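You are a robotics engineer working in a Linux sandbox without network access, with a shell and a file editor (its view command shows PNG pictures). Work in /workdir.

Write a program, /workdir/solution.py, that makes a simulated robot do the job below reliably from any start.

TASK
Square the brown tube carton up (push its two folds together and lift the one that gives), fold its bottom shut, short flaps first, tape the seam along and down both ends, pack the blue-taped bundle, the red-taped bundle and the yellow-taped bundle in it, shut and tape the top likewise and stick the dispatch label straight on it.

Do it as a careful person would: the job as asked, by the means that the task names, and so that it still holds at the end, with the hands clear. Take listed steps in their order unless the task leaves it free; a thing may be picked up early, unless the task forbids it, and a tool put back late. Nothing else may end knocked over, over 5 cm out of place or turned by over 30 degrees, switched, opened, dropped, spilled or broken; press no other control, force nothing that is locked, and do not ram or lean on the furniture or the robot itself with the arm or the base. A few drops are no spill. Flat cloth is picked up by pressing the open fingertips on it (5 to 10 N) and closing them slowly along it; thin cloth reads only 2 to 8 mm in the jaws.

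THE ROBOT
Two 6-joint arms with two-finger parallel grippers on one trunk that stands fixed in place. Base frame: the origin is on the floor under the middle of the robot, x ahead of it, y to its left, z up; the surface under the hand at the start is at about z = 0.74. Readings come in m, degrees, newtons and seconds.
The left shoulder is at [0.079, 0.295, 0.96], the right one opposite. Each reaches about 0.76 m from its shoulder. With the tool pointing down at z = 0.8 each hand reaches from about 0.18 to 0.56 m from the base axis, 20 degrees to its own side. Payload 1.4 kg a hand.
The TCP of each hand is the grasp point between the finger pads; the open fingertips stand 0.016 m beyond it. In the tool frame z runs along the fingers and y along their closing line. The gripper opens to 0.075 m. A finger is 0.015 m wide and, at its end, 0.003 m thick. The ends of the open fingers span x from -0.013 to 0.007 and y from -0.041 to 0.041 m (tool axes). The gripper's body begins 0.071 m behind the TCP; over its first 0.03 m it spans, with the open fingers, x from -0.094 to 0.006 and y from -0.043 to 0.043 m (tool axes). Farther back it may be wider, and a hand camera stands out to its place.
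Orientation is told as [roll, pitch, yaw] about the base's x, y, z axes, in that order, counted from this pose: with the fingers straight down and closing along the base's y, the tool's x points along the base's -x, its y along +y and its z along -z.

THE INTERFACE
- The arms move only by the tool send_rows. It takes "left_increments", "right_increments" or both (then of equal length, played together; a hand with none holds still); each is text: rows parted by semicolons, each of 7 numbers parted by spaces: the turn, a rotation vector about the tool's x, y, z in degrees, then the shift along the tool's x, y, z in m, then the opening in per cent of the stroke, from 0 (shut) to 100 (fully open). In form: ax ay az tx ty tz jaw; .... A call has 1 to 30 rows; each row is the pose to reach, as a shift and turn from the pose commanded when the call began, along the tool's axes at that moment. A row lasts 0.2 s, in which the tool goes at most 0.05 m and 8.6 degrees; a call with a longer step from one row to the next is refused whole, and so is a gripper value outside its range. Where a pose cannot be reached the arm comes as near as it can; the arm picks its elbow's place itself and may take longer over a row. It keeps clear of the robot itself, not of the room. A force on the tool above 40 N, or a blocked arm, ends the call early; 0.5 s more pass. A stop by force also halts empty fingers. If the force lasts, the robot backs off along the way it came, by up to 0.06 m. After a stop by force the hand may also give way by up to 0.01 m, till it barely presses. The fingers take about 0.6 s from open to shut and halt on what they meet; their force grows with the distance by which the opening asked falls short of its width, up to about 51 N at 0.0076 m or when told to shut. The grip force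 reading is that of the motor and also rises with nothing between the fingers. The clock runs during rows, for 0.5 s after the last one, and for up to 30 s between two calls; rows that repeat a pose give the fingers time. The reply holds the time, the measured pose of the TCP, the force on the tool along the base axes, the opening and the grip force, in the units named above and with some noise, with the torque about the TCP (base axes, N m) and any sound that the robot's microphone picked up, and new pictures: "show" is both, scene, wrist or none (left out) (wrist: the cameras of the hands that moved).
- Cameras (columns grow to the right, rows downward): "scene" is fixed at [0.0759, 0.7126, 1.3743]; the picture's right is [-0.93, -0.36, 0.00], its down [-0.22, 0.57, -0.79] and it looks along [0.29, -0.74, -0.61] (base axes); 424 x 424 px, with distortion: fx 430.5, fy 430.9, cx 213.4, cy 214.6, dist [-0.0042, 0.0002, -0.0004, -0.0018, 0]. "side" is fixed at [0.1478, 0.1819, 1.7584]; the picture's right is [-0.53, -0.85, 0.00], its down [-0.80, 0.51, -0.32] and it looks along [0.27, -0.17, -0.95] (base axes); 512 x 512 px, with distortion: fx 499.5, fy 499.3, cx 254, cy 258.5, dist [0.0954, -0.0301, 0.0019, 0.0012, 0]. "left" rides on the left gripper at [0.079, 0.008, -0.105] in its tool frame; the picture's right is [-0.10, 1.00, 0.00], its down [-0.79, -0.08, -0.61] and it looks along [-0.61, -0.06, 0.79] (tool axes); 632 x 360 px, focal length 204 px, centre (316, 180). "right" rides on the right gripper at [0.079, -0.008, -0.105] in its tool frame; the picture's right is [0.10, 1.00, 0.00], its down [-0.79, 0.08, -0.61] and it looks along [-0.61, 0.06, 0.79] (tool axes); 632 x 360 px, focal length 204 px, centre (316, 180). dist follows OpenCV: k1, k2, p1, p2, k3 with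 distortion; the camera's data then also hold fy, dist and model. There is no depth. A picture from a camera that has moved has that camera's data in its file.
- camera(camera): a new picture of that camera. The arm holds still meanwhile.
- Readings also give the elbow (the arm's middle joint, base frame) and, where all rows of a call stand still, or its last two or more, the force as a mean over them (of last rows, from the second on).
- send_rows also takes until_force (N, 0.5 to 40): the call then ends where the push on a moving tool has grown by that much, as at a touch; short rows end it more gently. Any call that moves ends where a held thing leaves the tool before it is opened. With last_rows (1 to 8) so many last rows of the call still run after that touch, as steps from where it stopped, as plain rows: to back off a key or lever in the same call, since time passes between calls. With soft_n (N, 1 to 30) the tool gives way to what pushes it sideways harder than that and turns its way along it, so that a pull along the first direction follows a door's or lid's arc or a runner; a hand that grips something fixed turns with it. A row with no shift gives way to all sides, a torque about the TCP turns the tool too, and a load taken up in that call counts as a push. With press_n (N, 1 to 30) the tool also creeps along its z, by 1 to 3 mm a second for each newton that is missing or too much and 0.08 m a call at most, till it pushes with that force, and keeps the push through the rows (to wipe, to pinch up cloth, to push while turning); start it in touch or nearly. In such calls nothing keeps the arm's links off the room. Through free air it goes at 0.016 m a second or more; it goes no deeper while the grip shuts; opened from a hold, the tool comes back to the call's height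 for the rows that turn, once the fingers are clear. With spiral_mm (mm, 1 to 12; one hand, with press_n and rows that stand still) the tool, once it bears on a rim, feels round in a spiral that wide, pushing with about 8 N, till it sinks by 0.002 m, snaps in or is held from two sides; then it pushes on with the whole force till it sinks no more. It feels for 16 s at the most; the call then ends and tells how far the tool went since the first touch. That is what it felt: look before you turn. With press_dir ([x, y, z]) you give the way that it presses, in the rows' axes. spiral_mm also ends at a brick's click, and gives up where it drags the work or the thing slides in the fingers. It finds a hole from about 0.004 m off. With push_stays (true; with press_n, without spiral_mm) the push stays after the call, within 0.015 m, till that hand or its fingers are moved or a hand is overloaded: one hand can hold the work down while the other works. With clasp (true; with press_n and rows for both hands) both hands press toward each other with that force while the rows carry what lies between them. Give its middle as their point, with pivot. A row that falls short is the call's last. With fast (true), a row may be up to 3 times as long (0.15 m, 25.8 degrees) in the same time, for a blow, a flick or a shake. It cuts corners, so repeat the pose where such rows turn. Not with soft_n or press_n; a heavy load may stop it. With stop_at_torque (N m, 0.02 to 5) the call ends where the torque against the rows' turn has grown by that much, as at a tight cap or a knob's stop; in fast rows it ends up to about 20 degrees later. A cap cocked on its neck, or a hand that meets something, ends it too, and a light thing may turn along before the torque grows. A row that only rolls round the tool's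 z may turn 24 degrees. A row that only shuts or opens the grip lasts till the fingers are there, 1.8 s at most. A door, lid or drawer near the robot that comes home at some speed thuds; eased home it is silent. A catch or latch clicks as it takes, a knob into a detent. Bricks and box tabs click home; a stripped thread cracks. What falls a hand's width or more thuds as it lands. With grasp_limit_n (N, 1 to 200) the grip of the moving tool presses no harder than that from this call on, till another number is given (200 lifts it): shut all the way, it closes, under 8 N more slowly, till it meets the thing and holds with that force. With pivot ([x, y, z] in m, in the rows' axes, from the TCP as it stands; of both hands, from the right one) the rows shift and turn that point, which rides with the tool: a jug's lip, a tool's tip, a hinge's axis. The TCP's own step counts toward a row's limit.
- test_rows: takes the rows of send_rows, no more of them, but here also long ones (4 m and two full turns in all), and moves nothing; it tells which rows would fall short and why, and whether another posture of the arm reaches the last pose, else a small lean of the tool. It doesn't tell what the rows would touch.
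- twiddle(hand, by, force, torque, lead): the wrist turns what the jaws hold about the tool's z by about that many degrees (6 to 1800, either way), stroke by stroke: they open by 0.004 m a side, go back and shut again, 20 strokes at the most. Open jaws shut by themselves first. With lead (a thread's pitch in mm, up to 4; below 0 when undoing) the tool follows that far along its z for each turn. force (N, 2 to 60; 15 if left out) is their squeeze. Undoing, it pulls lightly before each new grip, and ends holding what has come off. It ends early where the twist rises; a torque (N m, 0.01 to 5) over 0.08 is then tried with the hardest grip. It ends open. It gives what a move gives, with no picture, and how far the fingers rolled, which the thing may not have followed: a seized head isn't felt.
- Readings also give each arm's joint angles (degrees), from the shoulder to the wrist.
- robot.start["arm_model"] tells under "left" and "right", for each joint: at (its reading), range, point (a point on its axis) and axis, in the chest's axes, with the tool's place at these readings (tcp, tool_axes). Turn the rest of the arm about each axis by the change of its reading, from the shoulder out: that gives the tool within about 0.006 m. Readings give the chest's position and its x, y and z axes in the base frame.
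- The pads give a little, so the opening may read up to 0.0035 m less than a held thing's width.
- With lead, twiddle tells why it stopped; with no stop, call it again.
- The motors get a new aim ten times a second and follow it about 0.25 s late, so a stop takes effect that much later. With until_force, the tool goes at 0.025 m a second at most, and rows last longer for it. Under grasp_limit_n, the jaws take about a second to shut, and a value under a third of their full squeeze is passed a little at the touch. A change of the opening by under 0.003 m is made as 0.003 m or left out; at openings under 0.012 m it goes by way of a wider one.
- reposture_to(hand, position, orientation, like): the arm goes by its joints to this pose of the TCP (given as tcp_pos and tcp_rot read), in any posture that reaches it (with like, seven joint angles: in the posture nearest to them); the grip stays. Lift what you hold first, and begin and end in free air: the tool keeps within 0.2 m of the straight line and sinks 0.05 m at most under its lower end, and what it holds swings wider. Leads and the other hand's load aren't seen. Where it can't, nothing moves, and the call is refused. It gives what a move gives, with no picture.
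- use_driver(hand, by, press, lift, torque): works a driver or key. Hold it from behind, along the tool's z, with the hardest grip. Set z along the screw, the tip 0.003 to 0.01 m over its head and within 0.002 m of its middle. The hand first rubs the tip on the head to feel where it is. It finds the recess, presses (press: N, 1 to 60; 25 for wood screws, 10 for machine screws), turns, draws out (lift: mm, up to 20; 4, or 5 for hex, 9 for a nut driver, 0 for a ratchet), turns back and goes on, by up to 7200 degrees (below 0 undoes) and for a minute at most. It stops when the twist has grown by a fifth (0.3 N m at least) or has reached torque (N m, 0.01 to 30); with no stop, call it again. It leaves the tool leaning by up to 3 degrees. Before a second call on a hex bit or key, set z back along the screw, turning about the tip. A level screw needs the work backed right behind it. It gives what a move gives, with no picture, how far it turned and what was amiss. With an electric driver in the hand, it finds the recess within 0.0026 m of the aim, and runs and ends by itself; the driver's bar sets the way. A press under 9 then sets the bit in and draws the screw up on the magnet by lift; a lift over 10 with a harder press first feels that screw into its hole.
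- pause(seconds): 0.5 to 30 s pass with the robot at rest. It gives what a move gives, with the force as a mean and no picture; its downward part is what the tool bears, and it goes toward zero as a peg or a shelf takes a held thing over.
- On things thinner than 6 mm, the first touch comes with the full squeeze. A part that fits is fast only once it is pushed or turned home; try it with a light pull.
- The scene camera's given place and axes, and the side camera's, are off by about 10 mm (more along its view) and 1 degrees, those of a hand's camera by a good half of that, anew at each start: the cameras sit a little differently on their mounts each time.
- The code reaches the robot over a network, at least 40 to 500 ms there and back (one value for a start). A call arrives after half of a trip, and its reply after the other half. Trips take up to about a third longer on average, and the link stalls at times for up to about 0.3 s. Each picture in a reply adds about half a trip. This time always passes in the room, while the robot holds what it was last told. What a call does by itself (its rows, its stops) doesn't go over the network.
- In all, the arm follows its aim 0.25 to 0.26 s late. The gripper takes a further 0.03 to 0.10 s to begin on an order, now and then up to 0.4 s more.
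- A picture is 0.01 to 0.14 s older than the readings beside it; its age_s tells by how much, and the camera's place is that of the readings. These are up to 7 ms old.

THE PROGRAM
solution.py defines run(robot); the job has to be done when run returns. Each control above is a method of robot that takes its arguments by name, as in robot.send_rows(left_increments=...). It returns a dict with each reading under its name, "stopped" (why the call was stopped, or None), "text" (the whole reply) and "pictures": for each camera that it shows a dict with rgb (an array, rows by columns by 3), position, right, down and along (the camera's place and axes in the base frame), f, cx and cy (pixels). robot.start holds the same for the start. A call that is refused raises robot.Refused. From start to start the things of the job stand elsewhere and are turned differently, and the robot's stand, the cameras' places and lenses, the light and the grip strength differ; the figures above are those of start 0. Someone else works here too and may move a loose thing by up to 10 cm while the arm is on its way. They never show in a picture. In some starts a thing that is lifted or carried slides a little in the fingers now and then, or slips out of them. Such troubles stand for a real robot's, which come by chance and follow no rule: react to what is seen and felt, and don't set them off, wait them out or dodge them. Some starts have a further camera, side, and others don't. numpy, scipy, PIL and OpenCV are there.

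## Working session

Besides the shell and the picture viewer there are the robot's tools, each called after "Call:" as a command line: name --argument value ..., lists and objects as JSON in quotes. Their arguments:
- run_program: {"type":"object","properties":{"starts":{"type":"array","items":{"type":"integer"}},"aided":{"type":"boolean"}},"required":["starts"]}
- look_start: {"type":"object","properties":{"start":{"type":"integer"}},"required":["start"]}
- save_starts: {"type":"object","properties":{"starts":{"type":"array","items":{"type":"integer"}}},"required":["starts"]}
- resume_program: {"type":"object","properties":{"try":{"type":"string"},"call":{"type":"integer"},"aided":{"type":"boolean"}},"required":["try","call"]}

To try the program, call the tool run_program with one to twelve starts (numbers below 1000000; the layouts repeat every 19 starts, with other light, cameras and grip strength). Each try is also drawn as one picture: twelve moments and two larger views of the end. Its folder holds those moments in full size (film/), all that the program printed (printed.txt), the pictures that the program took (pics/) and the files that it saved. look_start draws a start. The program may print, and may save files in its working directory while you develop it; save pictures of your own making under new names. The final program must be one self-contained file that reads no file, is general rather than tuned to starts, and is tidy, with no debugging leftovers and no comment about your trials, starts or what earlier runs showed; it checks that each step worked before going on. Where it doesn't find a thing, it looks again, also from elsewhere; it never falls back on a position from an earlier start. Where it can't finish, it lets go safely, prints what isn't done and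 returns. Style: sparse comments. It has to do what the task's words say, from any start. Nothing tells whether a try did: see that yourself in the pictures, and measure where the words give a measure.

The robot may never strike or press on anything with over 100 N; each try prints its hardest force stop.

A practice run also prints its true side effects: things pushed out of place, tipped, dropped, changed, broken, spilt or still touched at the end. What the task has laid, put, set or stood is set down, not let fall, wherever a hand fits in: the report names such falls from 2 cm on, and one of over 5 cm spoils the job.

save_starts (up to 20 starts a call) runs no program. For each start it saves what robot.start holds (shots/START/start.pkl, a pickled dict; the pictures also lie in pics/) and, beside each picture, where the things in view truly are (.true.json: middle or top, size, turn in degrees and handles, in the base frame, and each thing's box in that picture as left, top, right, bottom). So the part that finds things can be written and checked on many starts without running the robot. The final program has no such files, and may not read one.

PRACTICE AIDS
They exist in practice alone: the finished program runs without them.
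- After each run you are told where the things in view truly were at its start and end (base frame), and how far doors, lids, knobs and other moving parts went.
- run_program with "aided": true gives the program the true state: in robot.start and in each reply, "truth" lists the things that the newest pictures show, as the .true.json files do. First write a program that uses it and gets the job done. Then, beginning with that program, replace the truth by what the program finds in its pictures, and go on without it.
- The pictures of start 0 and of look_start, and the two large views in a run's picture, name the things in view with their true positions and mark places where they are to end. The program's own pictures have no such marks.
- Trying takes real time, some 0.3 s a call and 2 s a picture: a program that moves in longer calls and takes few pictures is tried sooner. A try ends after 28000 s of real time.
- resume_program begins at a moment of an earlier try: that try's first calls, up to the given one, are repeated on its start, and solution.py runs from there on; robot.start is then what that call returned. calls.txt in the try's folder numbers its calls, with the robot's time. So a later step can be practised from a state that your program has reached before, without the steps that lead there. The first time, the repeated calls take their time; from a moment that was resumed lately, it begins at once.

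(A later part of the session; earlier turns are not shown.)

```bash
cd /workdir && cat src/60*.py src/65*.py
```

```text
# ---------------------------------------------------------------- looking

LOW_DOWN = Box(Pose(), (-1, -1, 0), (2, 1, 0.86))
NEAR_ZONE = [LOW_DOWN, Box(Pose(), (0.49, -1, 0), (2, 1, 2)), Box(Pose(), (-1, 0.5, 0), (2, 1, 2)), Box(Pose(), (-1, -1, 0), (2, -0.56, 2))]
OFFSET_SPREAD = vec(1, 1, 1, 3, 3, 3)
MOUNT_SPREAD, STAND_SPREAD = vec(0.004, 0.004, 0.004, 0.6, 0.6, 0.6), vec(0.008, 0.008, 0.015, 1, 1, 1)


class Eyes(Arms):
    def __init__(self, robot):
        super().__init__(robot)
        self.cameras = list(robot.start["pictures"])
        self.fixed = [camera for camera in self.cameras if camera not in HANDS]
        self.fix = {camera: np.zeros(6) for camera in self.cameras}
        self.gain = {camera: np.ones(3) for camera in self.cameras}
        self.first_views = [self.view(camera, picture) for camera, picture in robot.start["pictures"].items()]
        self.mount = {view.camera: view.mount for view in self.first_views}
        self.at = {}

    def view(self, camera, picture):
        view = View(camera, picture, {hand: self.reading(hand) for hand in HANDS}, {hand: self.width(hand) for hand in HANDS})
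        return self.develop(view)

    def develop(self, view):
        balls, solids = [], []
        view.pose = view.given @ nudge(self.fix[view.camera])
        for hand in HANDS:
            q = self.true_joints(hand, view.readings[hand])
            arm = Stance(hand, q, 100 * view.widths[hand] / STROKE)
            balls.append(np.column_stack([arm.centres, arm.radii])[GRIPPER + 2 if hand == view.camera else 0:])
            if hand == view.camera:
                view.pose = tool_at(hand, q) @ view.mount @ nudge(self.fix[hand])
                solids = [view.pose @ (view.mount.inv() @ solid) for solid in gripper_solids(view.widths[hand])]
        view.develop(self.gain[view.camera], np.vstack(balls), TRUNK, solids)
        return view

    def shoot(self, *cameras):
        views = []
        for camera in cameras:
            reply = self.robot.camera(camera=camera)
            self.reply = {**self.reply, **reply}
            views.append(self.view(camera, reply["pictures"][camera]))
        return views

    def eye_pose(self, hand, target, bearing, slope, distance, roll, above=17.0):
        """The tool's pose from which its camera sees the target clear of the fingers."""
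        R = aim(bearing, 90 - slope, roll + 90) @ rx(-above)
        return Pose(target, R).along(0, distance * sin(above), -distance * cos(above)) @ self.mount[hand].inv()

    def peer(self, hand, target, bearing=None, slope=(35, 60, 89), distance=(0.2, 0.27, 0.5), avoid=()):
        """Takes the hand where its camera sees the target well."""
        here, other = self.true_joints(hand, self.told[hand]), self.stance(OTHER[hand])
        ahead = heading(target - ROOT[hand])

        def score(c):
            arm = self.stance(hand, self.eye_pose(hand, target, c.bearing, c.slope, c.distance, c.roll), self.jaw[hand], self.held[hand])
            room = np.minimum(self.ease(arm, beside=other, avoid=[TABLE_TOP, *self.boxes.get("carton", ()), *avoid]), 45)
            return [room - 0.004 * norm((arm.q - here) * SWEEP)]

        c = search(score, 35, bearing=bearing or (ahead - 120, ahead, ahead + 120, 1), slope=slope, distance=distance, roll=(-180, 0, 180, 0))
        if c.ease < 8:
            return False
        self.go(hand, self.eye_pose(hand, target, c.bearing, c.slope, c.distance, c.roll))
        return True

    def note(self, thing, values):
        self.at[thing.name] = spot(*values[:3])
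        self.boxes[thing.name] = thing.boxes(self.at[thing.name])

    def spy(self, thing, views, near=None):
        """The thing's place on the table as these views show it, or None."""
        allowed = True if near is None else norm((PLAN - near)[..., :2]) < 0.16
        values, score = find(views, thing.probes, thing.yaws, allowed)
        if score < thing.least:
            return None
        fit = adjust(lambda v: thing.shapes(spot(*v)), values, (0.02, 0.02, 6), views, (8, 4, 3))
        return fit.values if fit.matched > 12 else values

    def sweep(self):
        """Views of the table all round, from close to the robot."""
        for bearing in (0, 40, -40):
            for hand in HANDS:
                target = ROOT[hand] * vec(1, 0.7, 0) + vec(0.45 * cos(bearing), 0.45 * sin(bearing), TABLE)
                if self.peer(hand, target, slope=(35, 50, 80), distance=(0.3, 0.45, 0.6), avoid=NEAR_ZONE):
                    yield self.shoot(hand, *self.fixed)

    # ------------------------------------------------------------ calibration

    def telling_poses(self, hand, target, count):
        """Postures that look at the target and differ enough to tell each joint's offset from the camera's own."""
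        rng = np.random.default_rng(2)
        draws = rng.uniform((-180, 40, 0.22, -180), (180, 88, 0.5, 180), (12000, 4))
        arm = self.stance(hand, self.eye_pose(hand, target, *draws.T), self.jaw[hand])
        q = arm.q[self.ease(arm, beside=self.stance(OTHER[hand]), avoid=NEAR_ZONE) > 15]
        tool, points, axes = forward(hand, q)
        eye = tool @ self.mount[hand]
        shifts = np.radians(np.cross(axes, eye.p[:, None] - points)) @ eye.R / 0.002
        effects = np.concatenate([shifts, axes @ eye.R / 0.4], -1) * OFFSET_SPREAD[:, None]
        effects = np.concatenate([effects, np.tile(np.diag(MOUNT_SPREAD / vec(*[0.002] * 3, *[0.4] * 3)), (len(q), 1, 1))], 1)
        known, chosen = np.eye(12), []
        for _ in range(min(count, len(q))):
            best = np.linalg.slogdet(known + effects @ flip(effects))[1].argmax()
            known = known + effects[best] @ effects[best].T
            chosen.append(q[best])
        here = self.true_joints(hand, self.told[hand])
        while chosen:
            here = chosen.pop(np.argmin([norm((q - here) * SWEEP) for q in chosen]))
            yield tool_at(hand, here)

    def tune(self, views, things, reaches):
        """Fits the joints' offsets, the cameras' places and the things' places to the views, all at once."""
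        places = np.ravel([(*self.at[thing.name].p[:2], self.at[thing.name].yaw) for thing in things])
        begun = np.concatenate([*self.offset.values(), *self.fix.values(), places])
        spread = np.concatenate([OFFSET_SPREAD] * 2 + [MOUNT_SPREAD if camera in HANDS else STAND_SPREAD for camera in self.cameras]
                                + [(0.03, 0.03, 6)] * len(things))
        count = 12 + 6 * len(self.cameras)
        joints = [self.true_joints(v.camera, v.readings[v.camera]) - self.offset[v.camera] if v.mount else None for v in views]

        def cameras(values):
            parts = values[:count].reshape(-1, 6)
            offset, fix = dict(zip(HANDS, parts)), {camera: nudge(part) for camera, part in zip(self.cameras, parts[2:])}
            return [(tool_at(v.camera, q + offset[v.camera]) @ v.mount if v.mount else v.given) @ fix[v.camera] for v, q in zip(views, joints)]

        def model(values):
            return [shape for thing, place in zip(things, values[count:].reshape(-1, 3)) for shape in thing.shapes(spot(*place))]

        fit = adjust(model, begun, spread, views, reaches, cameras, usual=np.append(np.zeros(count), places))
        parts = fit.values[:count].reshape(-1, 6)
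        self.offset, self.fix = dict(zip(HANDS, parts)), dict(zip(self.cameras, parts[2:]))
        for thing, place in zip(things, fit.values[count:].reshape(-1, 3)):
            self.note(thing, place)
        for view in views:
            self.develop(view)
        return fit

    def balance(self, views):
        """Scales each camera's colours so that the carton has its usual colour."""
        points = self.at["carton"] @ vec(*np.meshgrid(np.linspace(-0.08, 0.24, 9), np.linspace(-0.09, 0.09, 6)), 0.009)
        for camera in self.cameras:
            colours = np.vstack([np.zeros((0, 3))] + [pick(v.raw, v.project(points))[v.sees(points)] for v in views if v.camera == camera])
            if len(colours) > 15:
                self.gain[camera] = CARD_COLOUR / np.median(colours, 0)
        for view in views:
            self.develop(view)

    def calibrate(self):
        """The flat carton serves as the target: its outline from many postures tells where the hands truly are."""
        views, sweep = self.first_views, self.sweep()
        for _ in range(4):
            place, score = find(views, FLAT.probes, FLAT.yaws)
            while score < 0.3:
                views = next(sweep, None)
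                if views is None:
                    raise Trouble("the carton is nowhere to be seen")
                place, score = find(views, FLAT.probes, FLAT.yaws)
            self.note(FLAT, place)
            views = []
            for hand in HANDS:
                side = np.sign(ROOT[OTHER[hand]][1])
                self.go(OTHER[hand], Pose((0.27, 0.4 * side, 1.0), aim(15 * side, 10)))
                views += self.shoot(*self.fixed)
                for pose in self.telling_poses(hand, self.at["carton"] @ vec(0.08, 0, 0), 9):
                    self.go(hand, pose)
                    views += self.shoot(hand)
            views += self.shoot(*self.fixed)
            self.note(FLAT, find(views, FLAT.probes, FLAT.yaws)[0])
            self.tune(views, [FLAT], (32, 20, 10))
            self.balance(views)
            fit = self.tune(views, [FLAT], (10, 5, 3))
            if (fit.shares > 0.5).mean() > 0.85:
                return views
            views = views[-6:]
        raise Trouble("the cameras' pictures of the carton do not agree")

    def map_table(self, views):
        """The table reaches as far as the colour round the carton does. Walls may stand along its remote sides."""
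        hue = lambda r, g, b, s: vec(r - b, 2 * g - r - b) / s[..., None]
        cells = PLAN + UP * TABLE
        away = self.boxes["carton"][0].distance(cells.reshape(-1, 3)).reshape(PLAN.shape[:2])
        near = cells[(away > 0.015) & (away < 0.05)][None]
        colours = np.vstack([pick(v.rgb, v.project(near))[v.sees(near)] for v in views])
        usual = np.median(hue(*colours.T, colours.sum(1) + 30), 0)
        alike = evidence(views, lambda *rgbs: (0.045 - norm(hue(*rgbs) - usual)) / 0.015, cells) > 0.3
        parts = cv2.connectedComponents(cv2.morphologyEx(np.uint8(alike | (away < 0.02)), cv2.MORPH_OPEN, np.ones((4, 4))))[1]
        top = cells[parts == parts.flat[away.argmin()]]
        yaws = np.arange(-45, 45, 0.5) + wrap(self.at["carton"].yaw + 90)
        bounds = np.array([np.percentile(top @ rz(yaw), (0.1, 99.9), axis=0) for yaw in yaws])
        best = np.prod(np.diff(bounds, axis=1)[:, 0, :2], 1).argmin()
        self.table = Box(Pose(R=rz(yaws[best])), bounds[best, 0] - UP, bounds[best, 1] + UP)
        self.boxes["walls"] = []
        for k in range(4):
            side = self.table.pose.turned(rz(90 * k)).along(self.table.half[k % 2])
            if max((side.inv() @ root)[0] for root in ROOT.values()) < -0.25:
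                self.boxes["walls"].append(Box(side, (-0.02, -2, -1), (1, 2, 1)))

    def survey(self):
        self.boxes["near zone"] = NEAR_ZONE
        views, sweep = self.calibrate(), self.sweep()
        things = [*BUNDLES, GUN, LABEL, LEAFLET]
        while True:
            for thing in things:
                place = None if thing.name in self.at else self.spy(thing, views)
                if place is not None:
                    self.note(thing, place)
            missing = [thing.name for thing in things if thing.name not in self.at]
            more = next(sweep, None) if missing else None
            if more is None:
                break
            views += more
        if set(missing) - {"leaflet"}:
            raise Trouble("not found: " + ", ".join(missing))
        self.tune(views, [FLAT, GUN, LABEL], (5, 3))
        self.map_table(views)
        del self.boxes["near zone"]
        return views


# ---------------------------------------------------------------- planning

REST = {"left": Pose((0.27, 0.4, 1.0), aim(15, 10)), "right": Pose((0.27, -0.4, 1.0), aim(-15, 10))}
EITHER = (-1, 0, 1, 0)


def plan(**ranges):
    """Marks a method that works a motion out, and rates its ease, for values within these ranges."""
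    def mark(method):
        method.ranges = ranges
        return method
    return mark


def sign(value):
    return np.where(value < 0, -1.0, 1.0)


class Planner(Eyes):
    def best(self, method, *given, **ranges):
        c = search(lambda c: [method(*given, c).ease], effort=2, **{**method.ranges, **ranges})
        motion = method(*given, c)
        motion.c, motion.ease = c, c.ease
        return motion

    def best_spot(self, x, y, yaw, uses, effort=2):
        """The spot that suits all its uses, each a planning method with its arguments. Gives the spot and its ease."""
        def score(c):
            return [method(*given, SimpleNamespace(**{name: getattr(c, name + str(k)) for name in method.ranges})).ease
                    for k, (method, *given) in enumerate(uses(spot(c.x, c.y, c.yaw)))]

        ranges = {name + str(k): r for k, (method, *_) in enumerate(uses(spot(0, 0, 0))) for name, r in method.ranges.items()}
        c = search(score, effort=effort, x=x, y=y, yaw=yaw, **ranges)
        return spot(c.x, c.y, c.yaw), c.ease

    def room(self, box, without=()):
        """The ease for a thing that fills this box."""
        points = box.points((7, 5, 3))
        others = self.obstacles("carton", *without)
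        return 8 + 1000 * least(*[other.distance(points).min(-1) for other in others], *[box.distance(other.points()).min(-1) for other in others])

    def support(self, box, overhang=0.02):
        return 15 + 1000 * least(overhang - self.table.distance(box.points()).max(-1))

    # ------------------------------------------------------------ keeping track of things

    def place(self, carton):
        self.carton = carton
        self.boxes["carton"] = carton.boxes()

    def fit(self, guess, views, doubt, reaches):
        def carton(v):
            return guess.but(at=spot(*v[:3]), corner=v[3], flaps=v[4:])

        values = np.array([*guess.at.p[:2], guess.at.yaw, guess.corner, *guess.flaps])
        fit = adjust(lambda v: carton(v).shapes(), values, np.multiply((0.01, 0.01, 3, 3, 4, 4, 4, 4), doubt), views, reaches)
        fit.carton = carton(fit.values)
        return fit

    def inspect(self, *hands, doubt=1):
        """Corrects the carton's place and shape from where the cameras are now. Tells whether it is about as expected."""
        views = self.shoot(*hands, *self.fixed)
        fit, expected = self.fit(self.carton, views, doubt, (20, 10, 5, 3)), self.carton
        if fit.share < 0.6:
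            return False
        self.place(fit.carton)
        far, turned = expected.at.gap(fit.carton.at)
        return far < 0.02 and turned < 8

    def locate(self, *guesses):
        """Looks for the carton with the hands clear, wherever near its guessed places it may be."""
        guesses, views = guesses or [self.carton], []
        for attempt in range(3):
            for hand in HANDS:
                target = guesses[0].frame @ vec(0, 0, -DEPTH / 2)
                if self.peer(hand, target, slope=(20, 55 - 12 * attempt, 80), distance=(0.25, 0.36, 0.6), avoid=self.wary(0.06)):
                    views += self.shoot(hand)
            views += self.shoot(*self.fixed)
            fits = [self.fit(guess, views, 3, (24, 12, 6, 3)) for guess in guesses]
            if max(fit.share for fit in fits) < 0.75:
                shifts = np.arange(-0.15, 0.16, 0.03)
                trials = [guess.but(at=guess.at.moved(x, y).turned(rz(turn)))
                          for guess in guesses for x in shifts for y in shifts for turn in (-40, -20, 0, 20, 40)]
                trials.sort(key=lambda trial: -overlap(views, *trial.shapes()[0]))
                fits += [self.fit(trial, views, 4, (30, 20, 12, 6, 3)) for trial in trials[:5]]
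            fit = max(fits, key=lambda fit: fit.share * fit.matched)
            if fit.share > 0.65:
                return self.place(fit.carton)
        raise Trouble("the carton cannot be made out")

    def wary(self, margin):
        points = np.vstack([box.points() for box in self.boxes["carton"]])
        return [Box(Pose(), points.min(0) - margin, points.max(0) + margin)]

    def check(self, thing, *hands):
        """Corrects a thing's place from where the cameras are now; if it has gone, finds it anew and says so."""
        at, views = self.at[thing.name], self.shoot(*hands, *self.fixed)
        fit = adjust(lambda v: thing.shapes(spot(*v)), (*at.p[:2], at.yaw), (0.008, 0.008, 3), views, (14, 7, 4, 3))
        if fit.share > thing.share and fit.matched > 15:
            self.note(thing, fit.values)
            return at.gap(self.at[thing.name])[0] < 0.015
        self.look_for(thing)
        return False

    def look_for(self, thing):
        near, views = self.at[thing.name].p, []
        for hand in sorted(HANDS, key=lambda hand: norm(ROOT[hand] - near)) * 2:
            if self.peer(hand, near, slope=(35, 50 if views else 70, 89), distance=(0.22, 0.33, 0.6), avoid=[LOW_DOWN]):
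                views += self.shoot(hand, *self.fixed)
                place = self.spy(thing, views, near)
                if place is not None:
                    return self.note(thing, place)
        for more in self.sweep():
            views += more
            place = self.spy(thing, views)
            if place is not None:
                return self.note(thing, place)
        raise Trouble("the %s is nowhere to be seen" % thing.name)

    # ------------------------------------------------------------ getting there and away

    def rest(self, *hands):
        for hand in hands or HANDS:
            if self.aimed(hand).gap(REST[hand])[0] > 0.01:
                self.go(hand, REST[hand])

    def stand_by(self, motion):
        """Takes the hands to where a motion begins, and a hand that it does not use out of the way."""
        if motion.ease < 0:
            raise Trouble("there is no room for the arms")
        for hand in set(HANDS) - set(motion.ready):
            self.rest(hand)
        for hand, (pose, jaw) in motion.ready.items():
            self.grip(hand, jaw)
            if self.stance(hand, pose, jaw, self.held[hand]).apart(self.stance(OTHER[hand])) < min(motion.ease, 30) - 2:
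                self.rest(OTHER[hand])
            self.go(hand, pose)

    def prepare(self, method, *given, **ranges):
        """Plans a motion at the carton, goes to its beginning, and suits it to what is seen from there."""
        motion = self.best(method, self.carton, *given, **ranges)
        self.stand_by(motion)
        if not self.inspect(*motion.ready):
            raise Trouble("the carton is not where it was")
        return method(self.carton, *given, motion.c)

    def withdraw(self):
        """Lets go of the carton and draws the hands back from whatever they touch."""
        for hand in HANDS:
            if len(self.held[hand]):
                continue
            self.told[hand] = self.reading(hand)
            self.anchor(hand)
            if min(self.stance(hand).gap(box) for box in [TABLE_TOP, *self.obstacles("trunk")]) > 20:
                continue
            if 0.001 < self.width(hand) < 0.008:
                self.grip(hand, 40)
            tool, other = self.tool(hand), self.stance(OTHER[hand])
            away = lambda c: tool.along(z=-c.back).moved(z=c.up)
            c = search(lambda c: [self.ease(self.stance(hand, away(c), self.jaw[hand]), beside=other, avoid=[TABLE_TOP, *self.boxes["carton"]])],
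                       back=(0, 0.05, 0.09), up=(0, 0.02, 0.09))
            try:
                self.move(0.06, **{hand: away(c)})
            except Trouble:
                pass

    def persist(self, done, attempt, tries=5, recover=None):
        """Repeats an attempt, looking afresh after any trouble, until the result is there."""
        failure = Trouble("no progress")
        for _ in range(tries):
            if done():
                return
            try:
                attempt()
            except Trouble as trouble:
                failure = trouble
                self.withdraw()
                (recover or self.locate)()
        if not done():
            raise failure
```

```bash
cd /workdir && cat src/70*.py dry.py t1.py dev/dev.py dev/survey.py lib.py lay.py mk.sh ed.py
```

```text
# ---------------------------------------------------------------- clearing the table

WORK_PLACE = vec(0.38, -0.08, TABLE)
BUNDLE_BALLS = np.array([(x, 0, BUNDLE_HALF[2], 0.02) for x in np.linspace(-0.095, 0.095, 7)])
BUNDLE_WEIGHT, BUNDLE_JAW = 4.0, 80


def carried(grip, balls):
    """A thing's balls in the axes of the tool that grips it so."""
    return np.column_stack([grip.inv() @ balls[:, :3], balls[:, 3]])


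class Clearing(Planner):
    @plan(facing=EITHER, lean=(-10, 0, 55, 12))
    def taking(self, at, bundle, c):
        grip = with_point(TIP, vec(0, 0, 0.011), aim(90 * (1 - sign(c.facing)), c.lean))
        path = (at @ grip).moved(z=column(0.07, 0))
        ease = self.ease(self.stance("left", path, BUNDLE_JAW), without=[bundle.name], avoid=self.boxes["carton"])
        return SimpleNamespace(ease=ease + 6, grip=grip, ready={"left": (path.listed()[0], BUNDLE_JAW)})

    def take(self, bundle, **ranges):
        """Lifts a bundle with the left hand. Gives the grip."""
        for _ in range(4):
            motion = self.best(self.taking, self.at[bundle.name], bundle, **ranges)
            self.stand_by(motion)
            if not self.check(bundle, "left"):
                continue
            pose = self.at[bundle.name] @ motion.grip
            self.move(0.08, left=[pose.moved(z=0.05), pose])
            self.grip("left", 0, 25)
            self.held["left"] = carried(motion.grip, BUNDLE_BALLS)
            if self.holds_bundle():
                self.move(0.06, left=pushing("left", pose.moved(z=0.025), BUNDLE_WEIGHT * UP))
            if self.holds_bundle():
                del self.boxes[bundle.name]
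                return motion.grip
            self.let_go("left", BUNDLE_JAW)
            self.look_for(bundle)
        raise Trouble("the %s cannot be picked up" % bundle.name)

    def holds_bundle(self):
        return 0.029 < self.width("left") < 0.047

    def let_go(self, hand, jaw):
        self.held[hand] = NOTHING
        self.grip(hand, jaw)
        self.move(0.1, **{hand: self.aimed(hand).moved(z=0.06)})

    def remoteness(self, at):
        ends = at.along(column(-0.1, 0, 0.1))
        return np.minimum(norm(ends.p - WORK_PLACE).min(0), 0.38)

    def parking(self, bundle, grip):
        """The best place to leave a bundle at: far from the work, and easy to take it from."""
        def score(c):
            at = spot(c.x, c.y, c.yaw)
            box, upright = bundle.boxes(at)[0], with_point(TIP, vec(0, 0, 0.011), aim(90 * (1 - sign(grip.R[1, 1]))))
            hands = [self.ease(self.stance("left", (at @ g).moved(z=column(0.07, 0)), BUNDLE_JAW), without=[bundle.name]) for g in (grip, upright)]
            flat = 1000 * least(*[other.distance(box.points((7, 2, 2))).min(-1) for other in self.boxes["carton"]])
            return [2 * least(*hands), 2 * least(self.room(box, [bundle.name]) - 26, self.support(box, 0.02), flat), 400 * (self.remoteness(at) - 0.38)]

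        c = search(score, 12, 3, x=(0.1, 0.4, 0.7, 1), y=(-0.1, 0.3, 0.65, 0), yaw=(-180, 0, 180, 0))
        return spot(c.x, c.y, c.yaw), score(c)

    def park(self, bundle):
        motion = self.best(self.taking, self.at[bundle.name], bundle)
        goal, scores = self.parking(bundle, motion.grip)
        if min(scores[:2]) < 0 or self.remoteness(goal) < self.remoteness(self.at[bundle.name]) + 0.03:
            return
        grip = self.take(bundle, facing=motion.c.facing)
        self.note(bundle, (*goal.p[:2], goal.yaw))
        self.go("left", (goal @ grip).moved(z=0.025), 0.12, [bundle.name], BUNDLE_WEIGHT)
        self.move(0.05, left=goal @ grip)
        self.let_go("left", BUNDLE_JAW)
        self.check(bundle, "left")

    def clear_table(self):
        for bundle in sorted(BUNDLES, key=lambda bundle: -self.remoteness(self.at[bundle.name])):
            self.park(bundle)


# ---------------------------------------------------------------- squaring the carton up

FOLD, HINGE, FLAP_EDGE = vec(-0.123, 0, 0.002), vec(0.12, 0, 0.003), 0.1305


def toward(at, x=0.0, y=0.0, z=0.0):
    return act(at.R, vec(x, y, z))


def on_wall(at, angle, radius, out=0.0, along=0.0):
    """A place on the rising wall of the lying carton."""
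    return at @ (HINGE + vec(radius * cos(angle) + out * sin(angle), along, radius * sin(angle) - out * cos(angle)))


def pinch(flap, along, radius, facing, lean):
    return with_point(TIP, flap @ vec(0, along, radius), flap.R @ aim(90 * facing, lean))


class Opening(Clearing):
    @plan(left_along=(-0.04, 0, 0.04, 1), left_yaw=(-60, 45, 150, 1), left_lean=(0, 15, 45),
          right_along=(-0.04, 0, 0.04, 1), right_yaw=(30, 135, 240, 1), right_lean=(0, 15, 45))
    def sliding(self, carton, goal, c):
        at = carton.at.blend(goal, column(0, 0.25, 0.5, 0.75, 1))
        grips = {"left": with_point(TIP, vec(-0.085, c.left_along, 0.008), aim(c.left_yaw, c.left_lean)),
                 "right": with_point(TIP, vec(0.105, c.right_along, 0.011), aim(c.right_yaw, c.right_lean))}
        ease = least(self.ease(*[self.stance(hand, at @ grips[hand]) for hand in HANDS]), 15 + self.room(FLAT.boxes(at)[0]))
        return SimpleNamespace(ease=ease, tips={hand: at @ grips[hand] for hand in HANDS},
                               ready={hand: ((carton.at @ grips[hand]).moved(z=0.04), 0) for hand in HANDS})

    def slide(self, goal):
        """Both hands press on the flat carton and draw it along."""
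        m = self.prepare(self.sliding, goal)
        ends = {hand: m.tips[hand].listed() for hand in HANDS}
        self.move(0.05, **{hand: [ends[hand][0].moved(z=0.005), pushing(hand, ends[hand][0], -4 * UP)] for hand in HANDS})
        drag = {hand: 2.2 * unit(ends[hand][-1].p - ends[hand][0].p) for hand in HANDS}
        self.move(0.05, 15, **{hand: pushing(hand, m.tips[hand], drag[hand] - 4 * UP) for hand in HANDS})
        self.move(0.06, **{hand: [ends[hand][-1], ends[hand][-1].moved(z=0.05)] for hand in HANDS})
        self.place(self.carton.but(at=goal))
        if not self.inspect(*HANDS, doubt=2):
            self.locate()

    @plan(end=EITHER, pin_turn=(-60, 0, 60, 2), pin_tilt=(5, 8, 14), camera=EITHER, swing=(-25, 0, 25), lean=(46, 53, 58))
    def cracking(self, carton, c):
        at, end, camera = carton.at, sign(c.end), sign(c.camera)
        R = at.R @ rx(-end * c.pin_tilt) @ aim(90 * end + c.pin_turn)
        pin = with_point(vec(0.007, 0, 0.016), at @ vec(0.005, end * FLAP_EDGE, 0), R)
        out = toward(at, y=end)
        finger = TIP + vec(0, camera * STROKE / 2, 0)
        R = at.R @ aim(180 + c.swing, c.lean, 90 * camera)
        angles = column(0, 0, 2, 4, 6, 10, 15, 20, 25, 30)
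        radii = column(0.18, *[0.15] * 9)
        lift = with_point(finger, on_wall(at, angles, radii, along=end * 0.103) - 0.004 * UP, R)
        force = toward(at, -5 * cos(angles) - 2 * sin(angles), 0, 2 * cos(angles) - 5 * sin(angles))
        force = force * (radii < 0.17)[..., None] - 3 * UP * (angles == 0)[..., None] * column(0.3, *[1] * 9)[..., None]
        beside = with_point(finger, on_wall(at, column(0, 0, 15, 30), column(0.195, 0.14, 0.14, 0.14), along=end * 0.103), R)
        risen = carton.but(corner=30)
        left = self.stance("left", Pose(pin.p + out * column(0.015, -0.012, -0.012, -0.012)[..., None], pin.R))
        ease = least(self.ease(left, self.stance("right", beside, 100)), self.ease(left, touch=risen.boxes()) + 8,
                     self.room(Box(at, (-0.124, -0.131, 0), (0.284, 0.131, 0.1))), self.support(Box(at, (-0.12, -0.131, 0), (0.3, 0.131, 0)), 0))
        start = with_point(finger, on_wall(at, 0, 0.185, along=end * 0.103), R)
        return SimpleNamespace(ease=ease, pin=pin, out=out, lift=lift, force=force, finger=finger, start=start,
                               ready={"left": (Pose(pin.p + 0.012 * out + 0.035 * UP, pin.R), 0), "right": (start.moved(z=0.03), 100)})

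    def crack(self):
        """The left fingertip pins the rim of the lower flap, which stands out a little, while the right lifts the fold."""
        m = self.prepare(self.cracking)
        outside = Pose(m.pin.p + 0.01 * m.out, m.pin.R)
        self.move(0.06, left=outside.moved(z=0.012), right=m.start.moved(z=0.012))
        self.move(0.03, left=pushing("left", outside, -2.5 * UP))
        level = outside.moved(z=self.tool("left").p[2] + 0.0058 - outside.p[2])
        for inward in (0, 0.007, 0.013, 0.019):
            self.exact("left", Pose(level.p - inward * m.out, level.R), vec(0.004, 0.004, 0.0012))
        pinned = Pose(self.tool("left").p - 0.003 * UP, m.pin.R)
        pushed = m.out * min(0.0, (pinned.p - m.pin.p) @ m.out + 0.004)
        self.move(0.04, left=[pushing("left", pinned, -3 * UP - 0.3 * m.out), pushing("left", pinned, -12 * UP - 0.5 * m.out)])
        self.move(0.03, right=pushing("right", Pose(m.lift.p + pushed, m.lift.R), m.force, m.finger))
        self.move(0.05, left=[pinned, Pose(pinned.p + 0.015 * m.out + 0.012 * UP, pinned.R), m.ready["left"][0].moved(z=0.03)])
        at = self.carton.at.moved(*pushed)
        away = toward(at, 1)
        top = self.tool("right")
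        self.move(0.05, right=[Pose(top.p + 0.03 * away - 0.035 * UP, top.R), m.start.moved(z=0.012), m.start.moved(z=0.05)])
        self.place(self.carton.but(at=at, corner=7))
        if not self.inspect(*HANDS, doubt=2):
            self.locate()

    @plan(left_tilt=(-25, 0, 25), left_camera=EITHER, right_tilt=(-25, 0, 25), right_camera=EITHER, lean=(8, 15, 28))
    def squaring(self, carton, c):
        at = carton.at

        def left(angle, out=0.0):
            R = at.R @ rx(c.left_tilt) @ aim(0, np.interp(angle, (50, 90), (31, 55)), 90 * sign(c.left_camera))
            return with_point(TIP, at @ (FOLD - vec(out, 0, 0)), R)

        def right(angle, out=0.0):
            R = at.R @ rx(c.right_tilt) @ aim(180, c.lean - np.interp(angle, (90, 115), (0, 23)), 90 * sign(c.right_camera))
            low, high = on_wall(at, angle, WIDTH) + toward(at, 0.004, 0, -0.01), on_wall(at, angle, 0.146, 0.006)
            return with_point(TIP, low + np.clip((np.asarray(angle)[..., None] - 80) / 15, 0, 1) * (high - low) + toward(at, out), R)

        angles, outs = column(5, 30, 60, 90, 115), column(0.02, 0, 0, 0, 0)
        ease = least(self.ease(self.stance("left", left(angles, outs)), self.stance("right", right(angles, outs))),
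                     self.ease(self.stance("left", left(115, 0.07).moved(z=0.01))), self.ease(self.stance("right", right(135))),
                     self.room(Box(at, (-0.124, -0.131, 0), (0.28, 0.131, 0.1))), self.room(Box(at, (-0.24, -0.131, 0.05), (0.2, 0.131, 0.167))))
        angle = np.maximum(carton.corner, 5)
        return SimpleNamespace(ease=ease, left=left, right=right,
                               ready={"left": (left(angle, 0.018).moved(z=0.03), 0), "right": (right(angle, 0.02).moved(z=0.03), 0)})

    def square(self):
        """The hands push the two folds together while the right one rises; bent well past square, the tube stays so."""
        m = self.prepare(self.squaring)
        at, first = self.carton.at, max(self.carton.corner, 5)
        self.move(0.07, left=m.left(first, 0.01), right=m.right(first, 0.012))
        angles = column(first, first, *np.arange(first, 90, 5), 90, 95, 100, 105, 110, 115)
        push = np.interp(angles, (15, 20, 30, 35, 45, 50, 70, 80, 90, 95), (12, 8, 8, 6, 6, 4, 4, 3, 3, 1.5))
        push[:2] *= column(0.25, 0.65)
        right = m.right(angles)
        line = unit(at @ FOLD - right @ TIP) * push[..., None]
        line = np.where(angles[..., None] > 90, toward(at, -push, 0, -np.interp(angles, (95, 115), (0, 1.5))), line + 0.5 * UP)
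        self.move(0.04, left=pushing("left", m.left(angles), -line * vec(1, 1, 0) - 1.5 * UP * (angles < 80)[..., None]), right=pushing("right", right, line))
        self.move(0.04, right=pushing("right", m.right(117), toward(at, -0.5, 0, -3)))
        self.move(0.1, left=m.left(115, 0.09).moved(z=0.01))
        self.place(self.carton.but(corner=135))
        self.rest("left")
        angles = column(120, 125, 130, 135, 130, 120, 110, 100, 90, 80, 70)
        down = column(3, 3, 3, 3, 1, 1, 1, 0, 0, 0, 0)
        self.move(0.06, right=[pushing("right", m.right(angles), toward(at, -0.3 * (down > 0), 0, -down)), m.right(70, 0.025).moved(z=0.03)])
        self.place(self.carton.but(corner=81))
        if not self.inspect(*HANDS, doubt=2):
            self.locate(*[self.carton.but(corner=corner) for corner in (81, 45, 20, 4)])

    def open_up(self):
        carton = self.carton
        if carton.corner > 4.2:
            if self.best(self.squaring, carton).ease > 0 or carton.corner > 15:
                return self.square()
        motions = [self.best(method, carton) for method in (self.cracking, self.squaring)]
        motions += [self.best(self.grasping, carton.but(corner=81), "right")]
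        ease = min(motion.ease for motion in motions)
        if ease < 18:
            goal, better = self.best_spot((0.25, carton.at.p[0], 0.6), (-0.25, carton.at.p[1], 0.35), (carton.at.yaw - 45, carton.at.yaw, carton.at.yaw + 45),
                                          lambda at: [(self.sliding, carton, at), (self.cracking, carton.but(at=at)), (self.squaring, carton.but(at=at)),
                                                      (self.grasping, carton.but(at=at, corner=81), "right")])
            if better > ease + 5:
                return self.slide(goal)
        self.crack()

    def square_up(self):
        self.persist(lambda: self.carton.corner > 68, self.open_up, 12)

    # ------------------------------------------------------------ standing it up

    def upper_pinch(self, carton, bend, c):
        return pinch(carton.flap(1, -bend), c.along, FLAP - 0.035, sign(c.facing), c.lean)

    @plan(facing=EITHER, lean=(-20, 25, 70, 2), along=(-0.06, 0, 0.06, 2), bend=(5, 15, 25))
    def grasping(self, carton, hand, c):
        first = self.upper_pinch(carton, c.bend, c)
        arm = self.stance(hand, first.along(z=column(-0.05, 0)), 70)
        ease = least(self.ease(arm, touch=[carton.leaf(1, -c.bend)]), 8 + self.ease(arm, avoid=[carton.leaf(k) for k in (0, 2, 3)]))
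        return SimpleNamespace(ease=ease, first=first)

    @plan(**grasping.ranges, last=(70, 85, 90))
    def standing(self, carton, hand, goal, c):
        grasp = self.grasping(carton, hand, c)
        grip, half = carton.frame.inv() @ self.upper_pinch(carton, 0, c), CARD + WIDTH / 2 * sin(carton.corner)
        foot, end = (carton.frame @ Pose((0, -half, -carton.height), rx(-90))), goal.along(y=-half)

        def tilted(foot, tilt):
            return foot @ Pose(R=rx(90 - tilt)) @ Pose((0, half, carton.height))

        share = column(*np.linspace(0, 1, 7))
        frames = tilted(foot.blend(end, share).moved(z=0.03), c.bend + share * (c.last - 5 - c.bend))
        tilts = c.last - 10 + column(0, 0.5, 1) * (100 - c.last)
        hinge = carton.frame.inv() @ carton.flap(1, 0)
        landing = tilted(end, tilts) @ hinge.turned(ry(-(tilts - np.minimum(tilts, c.last)))) @ (hinge.inv() @ grip)
        final = tilted(end, 90) @ hinge.turned(ry(c.last - 90)) @ (hinge.inv() @ grip)
        bulk = Box(frames, (-0.13, -half, -carton.height), (0.13, half, FLAP))
        ease = least(grasp.ease, self.ease(self.stance(hand, frames @ grip)), self.ease(self.stance(hand, landing)), self.room(bulk),
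                     self.ease(self.stance(hand, final.along(z=-0.05), 50)))
        return SimpleNamespace(ease=ease, first=grasp.first, carry=frames @ grip, landing=landing, final=final,
                               ready={hand: (grasp.first.along(z=-0.055), 70)})

    def stand(self, hand, goal):
        """Pinches the upper flap, swings the carton upright just clear of the table, and sets it down."""
        m = self.prepare(self.standing, hand, goal)
        lying = self.carton
        self.move(0.05, **{hand: m.first.moved(z=-0.012)})
        self.move(0.05, jaw={hand: 0}, **{hand: [m.first] * 3})
        if not 0.001 < self.width(hand) < 0.006:
            self.grip(hand, 60)
            raise Trouble("the flap is not in the fingers")
        upright = Carton(goal, lying.corner, OPEN, lying.sealed)
        try:
            self.move(0.08, 25, **{hand: pushing(hand, m.carry, UP)})
            self.move(0.05, **{hand: m.landing})
            self.grip(hand, 50)
            self.move(0.06, **{hand: m.final.along(z=-0.05)})
        except Trouble:
            self.withdraw()
        self.place(upright)
        if not self.inspect(hand, doubt=2):
            self.locate(upright, lying)
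"""offline: plans only, truth layouts"""
from lib import *
from lay import layout
GUNS={0:(0.343,-0.448,5),3:(0.777,-0.068,50),10:(0.293,-0.528,5),11:(0.777,-0.068,50),12:(0.343,-0.598,5),14:(0.343,-0.478,5),15:(0.493,-0.498,5),16:(0.493,-0.498,5),17:(0.393,-0.498,5)}
def world(k,cls):
    job=cls(Fake(start_of(k))); T={n:list(v.values())[0] for n,v in layout(k).items()}
    g=T.get('blue tape gun'); g=(*g['centre'][:2],g['yaw']) if g else GUNS[k]; job.note(GUN,g); F=spot(g[0],g[1],g[2]-5)
    for b in BUNDLES: t=T[b.name.replace(' ','-taped ')]; job.note(b,(*t['centre'][:2],t['yaw']+90))
    t=T['dispatch label']; job.note(LABEL,(*t['centre'][:2],t['yaw']+90))
    t=T.get('leaflet'); L=spot(*t['centre'][:2],t['yaw']+90) if t and t['centre'][0]>0.3 else F.along(0.32,0.5); L=L.along(-0.096); job.note(LEAFLET,(*L.p[:2],L.yaw))
    job.table=Box(F,(-0.21,-0.23,-1),(0.42,0.82,1)); job.boxes['walls']=[Box(F,(0.4,-2,-1),(1,2,1)),Box(F,(-2,-2,-1),(2,-0.21,1))]
    t=T['brown tube carton']; job.place(Lying(spot(*t['centre'][:2],t['yaw']),2)); return job
def cs(c): return ' '.join('%s=%.3g'%(k,v) for k,v in vars(c).items() if k!='ease')
def sp(P): return '(%.2f %.2f %.0f)'%(*P.p[:2],P.yaw)
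def parked(job,out):
    for b in sorted(BUNDLES,key=lambda b:-job.remoteness(job.at[b.name])):
        m=job.best(job.taking,job.at[b.name],b); goal,sc=job.parking(b,m.grip); r0,r1=job.remoteness(job.at[b.name])[0],job.remoteness(goal)[0]
        if min(sc[:2])>=0 and r1>r0+0.03: job.note(b,(*goal.p[:2],goal.yaw)); out.append('%s %.0f l%.0f>%s'%(b.name[0],m.ease,m.c.lean,sp(goal)))
        else: out.append('%s stays %.2f'%(b.name[0],r0))
from dry import *
from multiprocessing import Pool
def one(k):
    t=time.time(); job=world(k,Opening); out=[]; parked(job,out); c=job.carton
    e=[job.best(m,c).ease for m in (job.cracking,job.squaring)]+[job.best(job.grasping,c.but(corner=81),'right').ease]
    out.append('\n    here %s %s'%(sp(c.at),np.round(e)))
    goal,better=job.best_spot((0.25,c.at.p[0],0.6),(-0.25,c.at.p[1],0.35),(c.at.yaw-45,c.at.yaw,c.at.yaw+45),lambda at:[(job.sliding,c,at),(job.cracking,c.but(at=at)),(job.squaring,c.but(at=at)),(job.grasping,c.but(at=at,corner=81),'right')])
    g=c.but(at=goal); M=[job.best(job.sliding,c,goal)]+[job.best(m,g) for m in (job.cracking,job.squaring)]+[job.best(job.grasping,g.but(corner=81),'right')]
    out.append('-> %s %.0f %s end %d  %.0fs'%(sp(goal),better,np.round([m.ease for m in M]),sign(M[1].c.end),time.time()-t))
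    return '%d '%k+' '.join(out)
if __name__=='__main__':
    for s in Pool(2).imap(one,[int(a) for a in sys.argv[1:]] or range(19)): print(s,flush=True)


# ======================= development aids
import pickle, time, sys, zlib, base64
np.set_printoptions(precision=3, suppress=True, linewidth=200)
TRUTH = {}
STD = ("time_s", "left_", "right_", "chest ", "left joints allow", "right joints allow", "stops so far", "taken")
class Spy:
    def __init__(self, robot, n=0):
        self.r = robot; self.start = robot.start; self.Refused = robot.Refused; self.n = n; self.t = 0; self.eat(robot.start)
    def eat(self, r):
        t = r.get("truth") or []
        if isinstance(t, dict): t = t.get("things", t)
        for x in t: TRUTH[x["name"]] = dict(x, n=self.n)
        self.t = r.get("time_s", self.t)
    def __getattr__(self, name):
        f = getattr(self.r, name)
        def g(**kw):
            self.n += 1
            try: r = f(**kw)
            except self.Refused as e: log("   <%d %s> REFUSED %s" % (self.n, name, e)); raise
            self.eat(r)
            extra = [l for l in r["text"].split("\n") if l and not l.startswith(STD)]
            if extra: log("   <%d %s> %s" % (self.n, name, " | ".join(extra)[:300]))
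            return r
        return g
def log(*a):
    with open("log.txt", "a") as f: print(*a, file=f)
def show(P):
    return "(%.4f %.4f %.4f|%.1f)" % (*P.p, P.yaw)
def state_of(job):
    return {k: v for k, v in job.__dict__.items() if k not in ("robot", "reply", "first_views", "views")}
def plain(views):
    return [{k: v for k, v in view.__dict__.items() if k not in ("rgb", "tints", "front")} for view in views]
def pack(o):
    if isinstance(o, (Pose, Box)) or type(o).__name__ in ("Carton",): return ("@", type(o).__name__, pack(o.__dict__))
    if isinstance(o, dict): return {k: pack(v) for k, v in o.items()}
    if isinstance(o, list): return [pack(v) for v in o]
    return o
def unpack(o):
    if isinstance(o, tuple) and len(o) == 3 and isinstance(o[0], str) and o[0] == "@":
        x = object.__new__(globals()[o[1]]); x.__dict__.update(unpack(o[2])); return x
    if isinstance(o, dict): return {k: unpack(v) for k, v in o.items()}
    if isinstance(o, list): return [unpack(v) for v in o]
    return o
def save(name, o): pickle.dump(pack(o), open(name, "wb"))
def load(name): return unpack(pickle.load(open(name, "rb")))
def run(robot):
    robot = Spy(robot); job = Eyes(robot); allv = []
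    shoot = job.shoot
    def shoot2(*c):
        v = shoot(*c); allv.extend(v); return v
    job.shoot = shoot2
    t = time.process_time()
    try: job.survey()
    except Trouble as e: print("TROUBLE", e)
    finally:
        del job.shoot
        save("survey.pkl", dict(state=state_of(job), views=plain(allv), first=plain(job.first_views), truth=TRUTH, start={k: v for k, v in robot.start.items()}))
    print(len(allv), robot.n, robot.t, time.process_time() - t)
import glob as _g
for _f in sorted(_g.glob('/workdir/src/*.py'))+['/workdir/dev/dev.py']: exec(compile(open(_f).read(),_f,'exec'))
class Fake:
    class Refused(Exception): pass
    def __init__(self,start): self.start=start
def start_of(n): return pickle.load(open('/workdir/shots/%d/start.pkl'%n,'rb'))
def draw(v,shapes,name='',dim=True):
    im=np.uint8(np.clip(v.rgb[...,::-1],0,255)).copy()
    if dim:
        m=cv2.resize(np.uint8(v.front<3),None,fx=4,fy=4,interpolation=cv2.INTER_NEAREST)[:im.shape[0],:im.shape[1]]
        im[:m.shape[0],:m.shape[1]][(m-cv2.erode(m,np.ones((3,3),np.uint8)))>0]=(255,0,255)
    for col,sol in shapes:
        s=outline(v,sol)
        if len(s):
            for p in v.project(between(np.vstack(sol),s)): cv2.circle(im,tuple(np.round(p).astype(int)),1,(0,255,0),-1)
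    cv2.putText(im,name,(5,15),0,0.5,(0,255,255)); return im
def sheet(ims,cols,out='/workdir/v/m.png',scale=1):
    H=max(i.shape[0] for i in ims); W=max(i.shape[1] for i in ims); ims=[np.pad(i,((0,H-i.shape[0]),(0,W-i.shape[1]),(0,0))) for i in ims]
    ims+=[ims[0]*0]*(-len(ims)%cols); cv2.imwrite(out,cv2.resize(np.vstack([np.hstack(ims[i:i+cols]) for i in range(0,len(ims),cols)]),None,fx=scale,fy=scale,interpolation=cv2.INTER_AREA))
import json,glob,pickle,numpy as np
def layout(k):
    T={}
    for i in list(range(19))+list(range(119,138)):
        if i%19!=k: continue
        for f in glob.glob(f'shots/{i}/pics/*.true.json'):
            J=json.load(open(f))
            for t in (J if isinstance(J,list) else J['things']):
                if 'now' in t or 'inside' in t['name']: continue
                T.setdefault(t['name'],{})[i]=t
    return T
if __name__=='__main__':
    for k in range(19):
        T=layout(k); print(k, end=' ')
        for n in sorted(T):
            ts=list(T[n].values()); d=max(np.abs(np.array(t['centre'])-ts[0]['centre']).max() for t in ts)
            print('%s(%.3f,%.3f,%d)%s'%(n.replace('-taped bundle','').replace('brown tube ','').replace('dispatch ','').replace('label feeder','fd').replace('blue tape ',''),*ts[0]['centre'][:2],ts[0]['yaw'],'*' if d>0.002 else ''), end=' ')
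        print()
#!/bin/bash
cd /workdir; cat src/*.py "$@" > solution.py; python3 -m py_compile solution.py
def sub(f,a,b,n=1):
    f=[g for g in __import__('glob').glob('/workdir/src/%s*'%f)][0] if f.isdigit() else f
    s=open(f).read(); assert a in s,(f,a); open(f,'w').write(s.replace(a,b) if n==0 else s.replace(a,b,n))
def cut(f,a,b,new):
    f=[g for g in __import__('glob').glob('/workdir/src/%s*'%f)][0] if f.isdigit() else f
    s=open(f).read(); i=s.index(a); j=s.index(b,i+1) if b else len(s); open(f,'w').write(s[:i]+new+s[j:])
```

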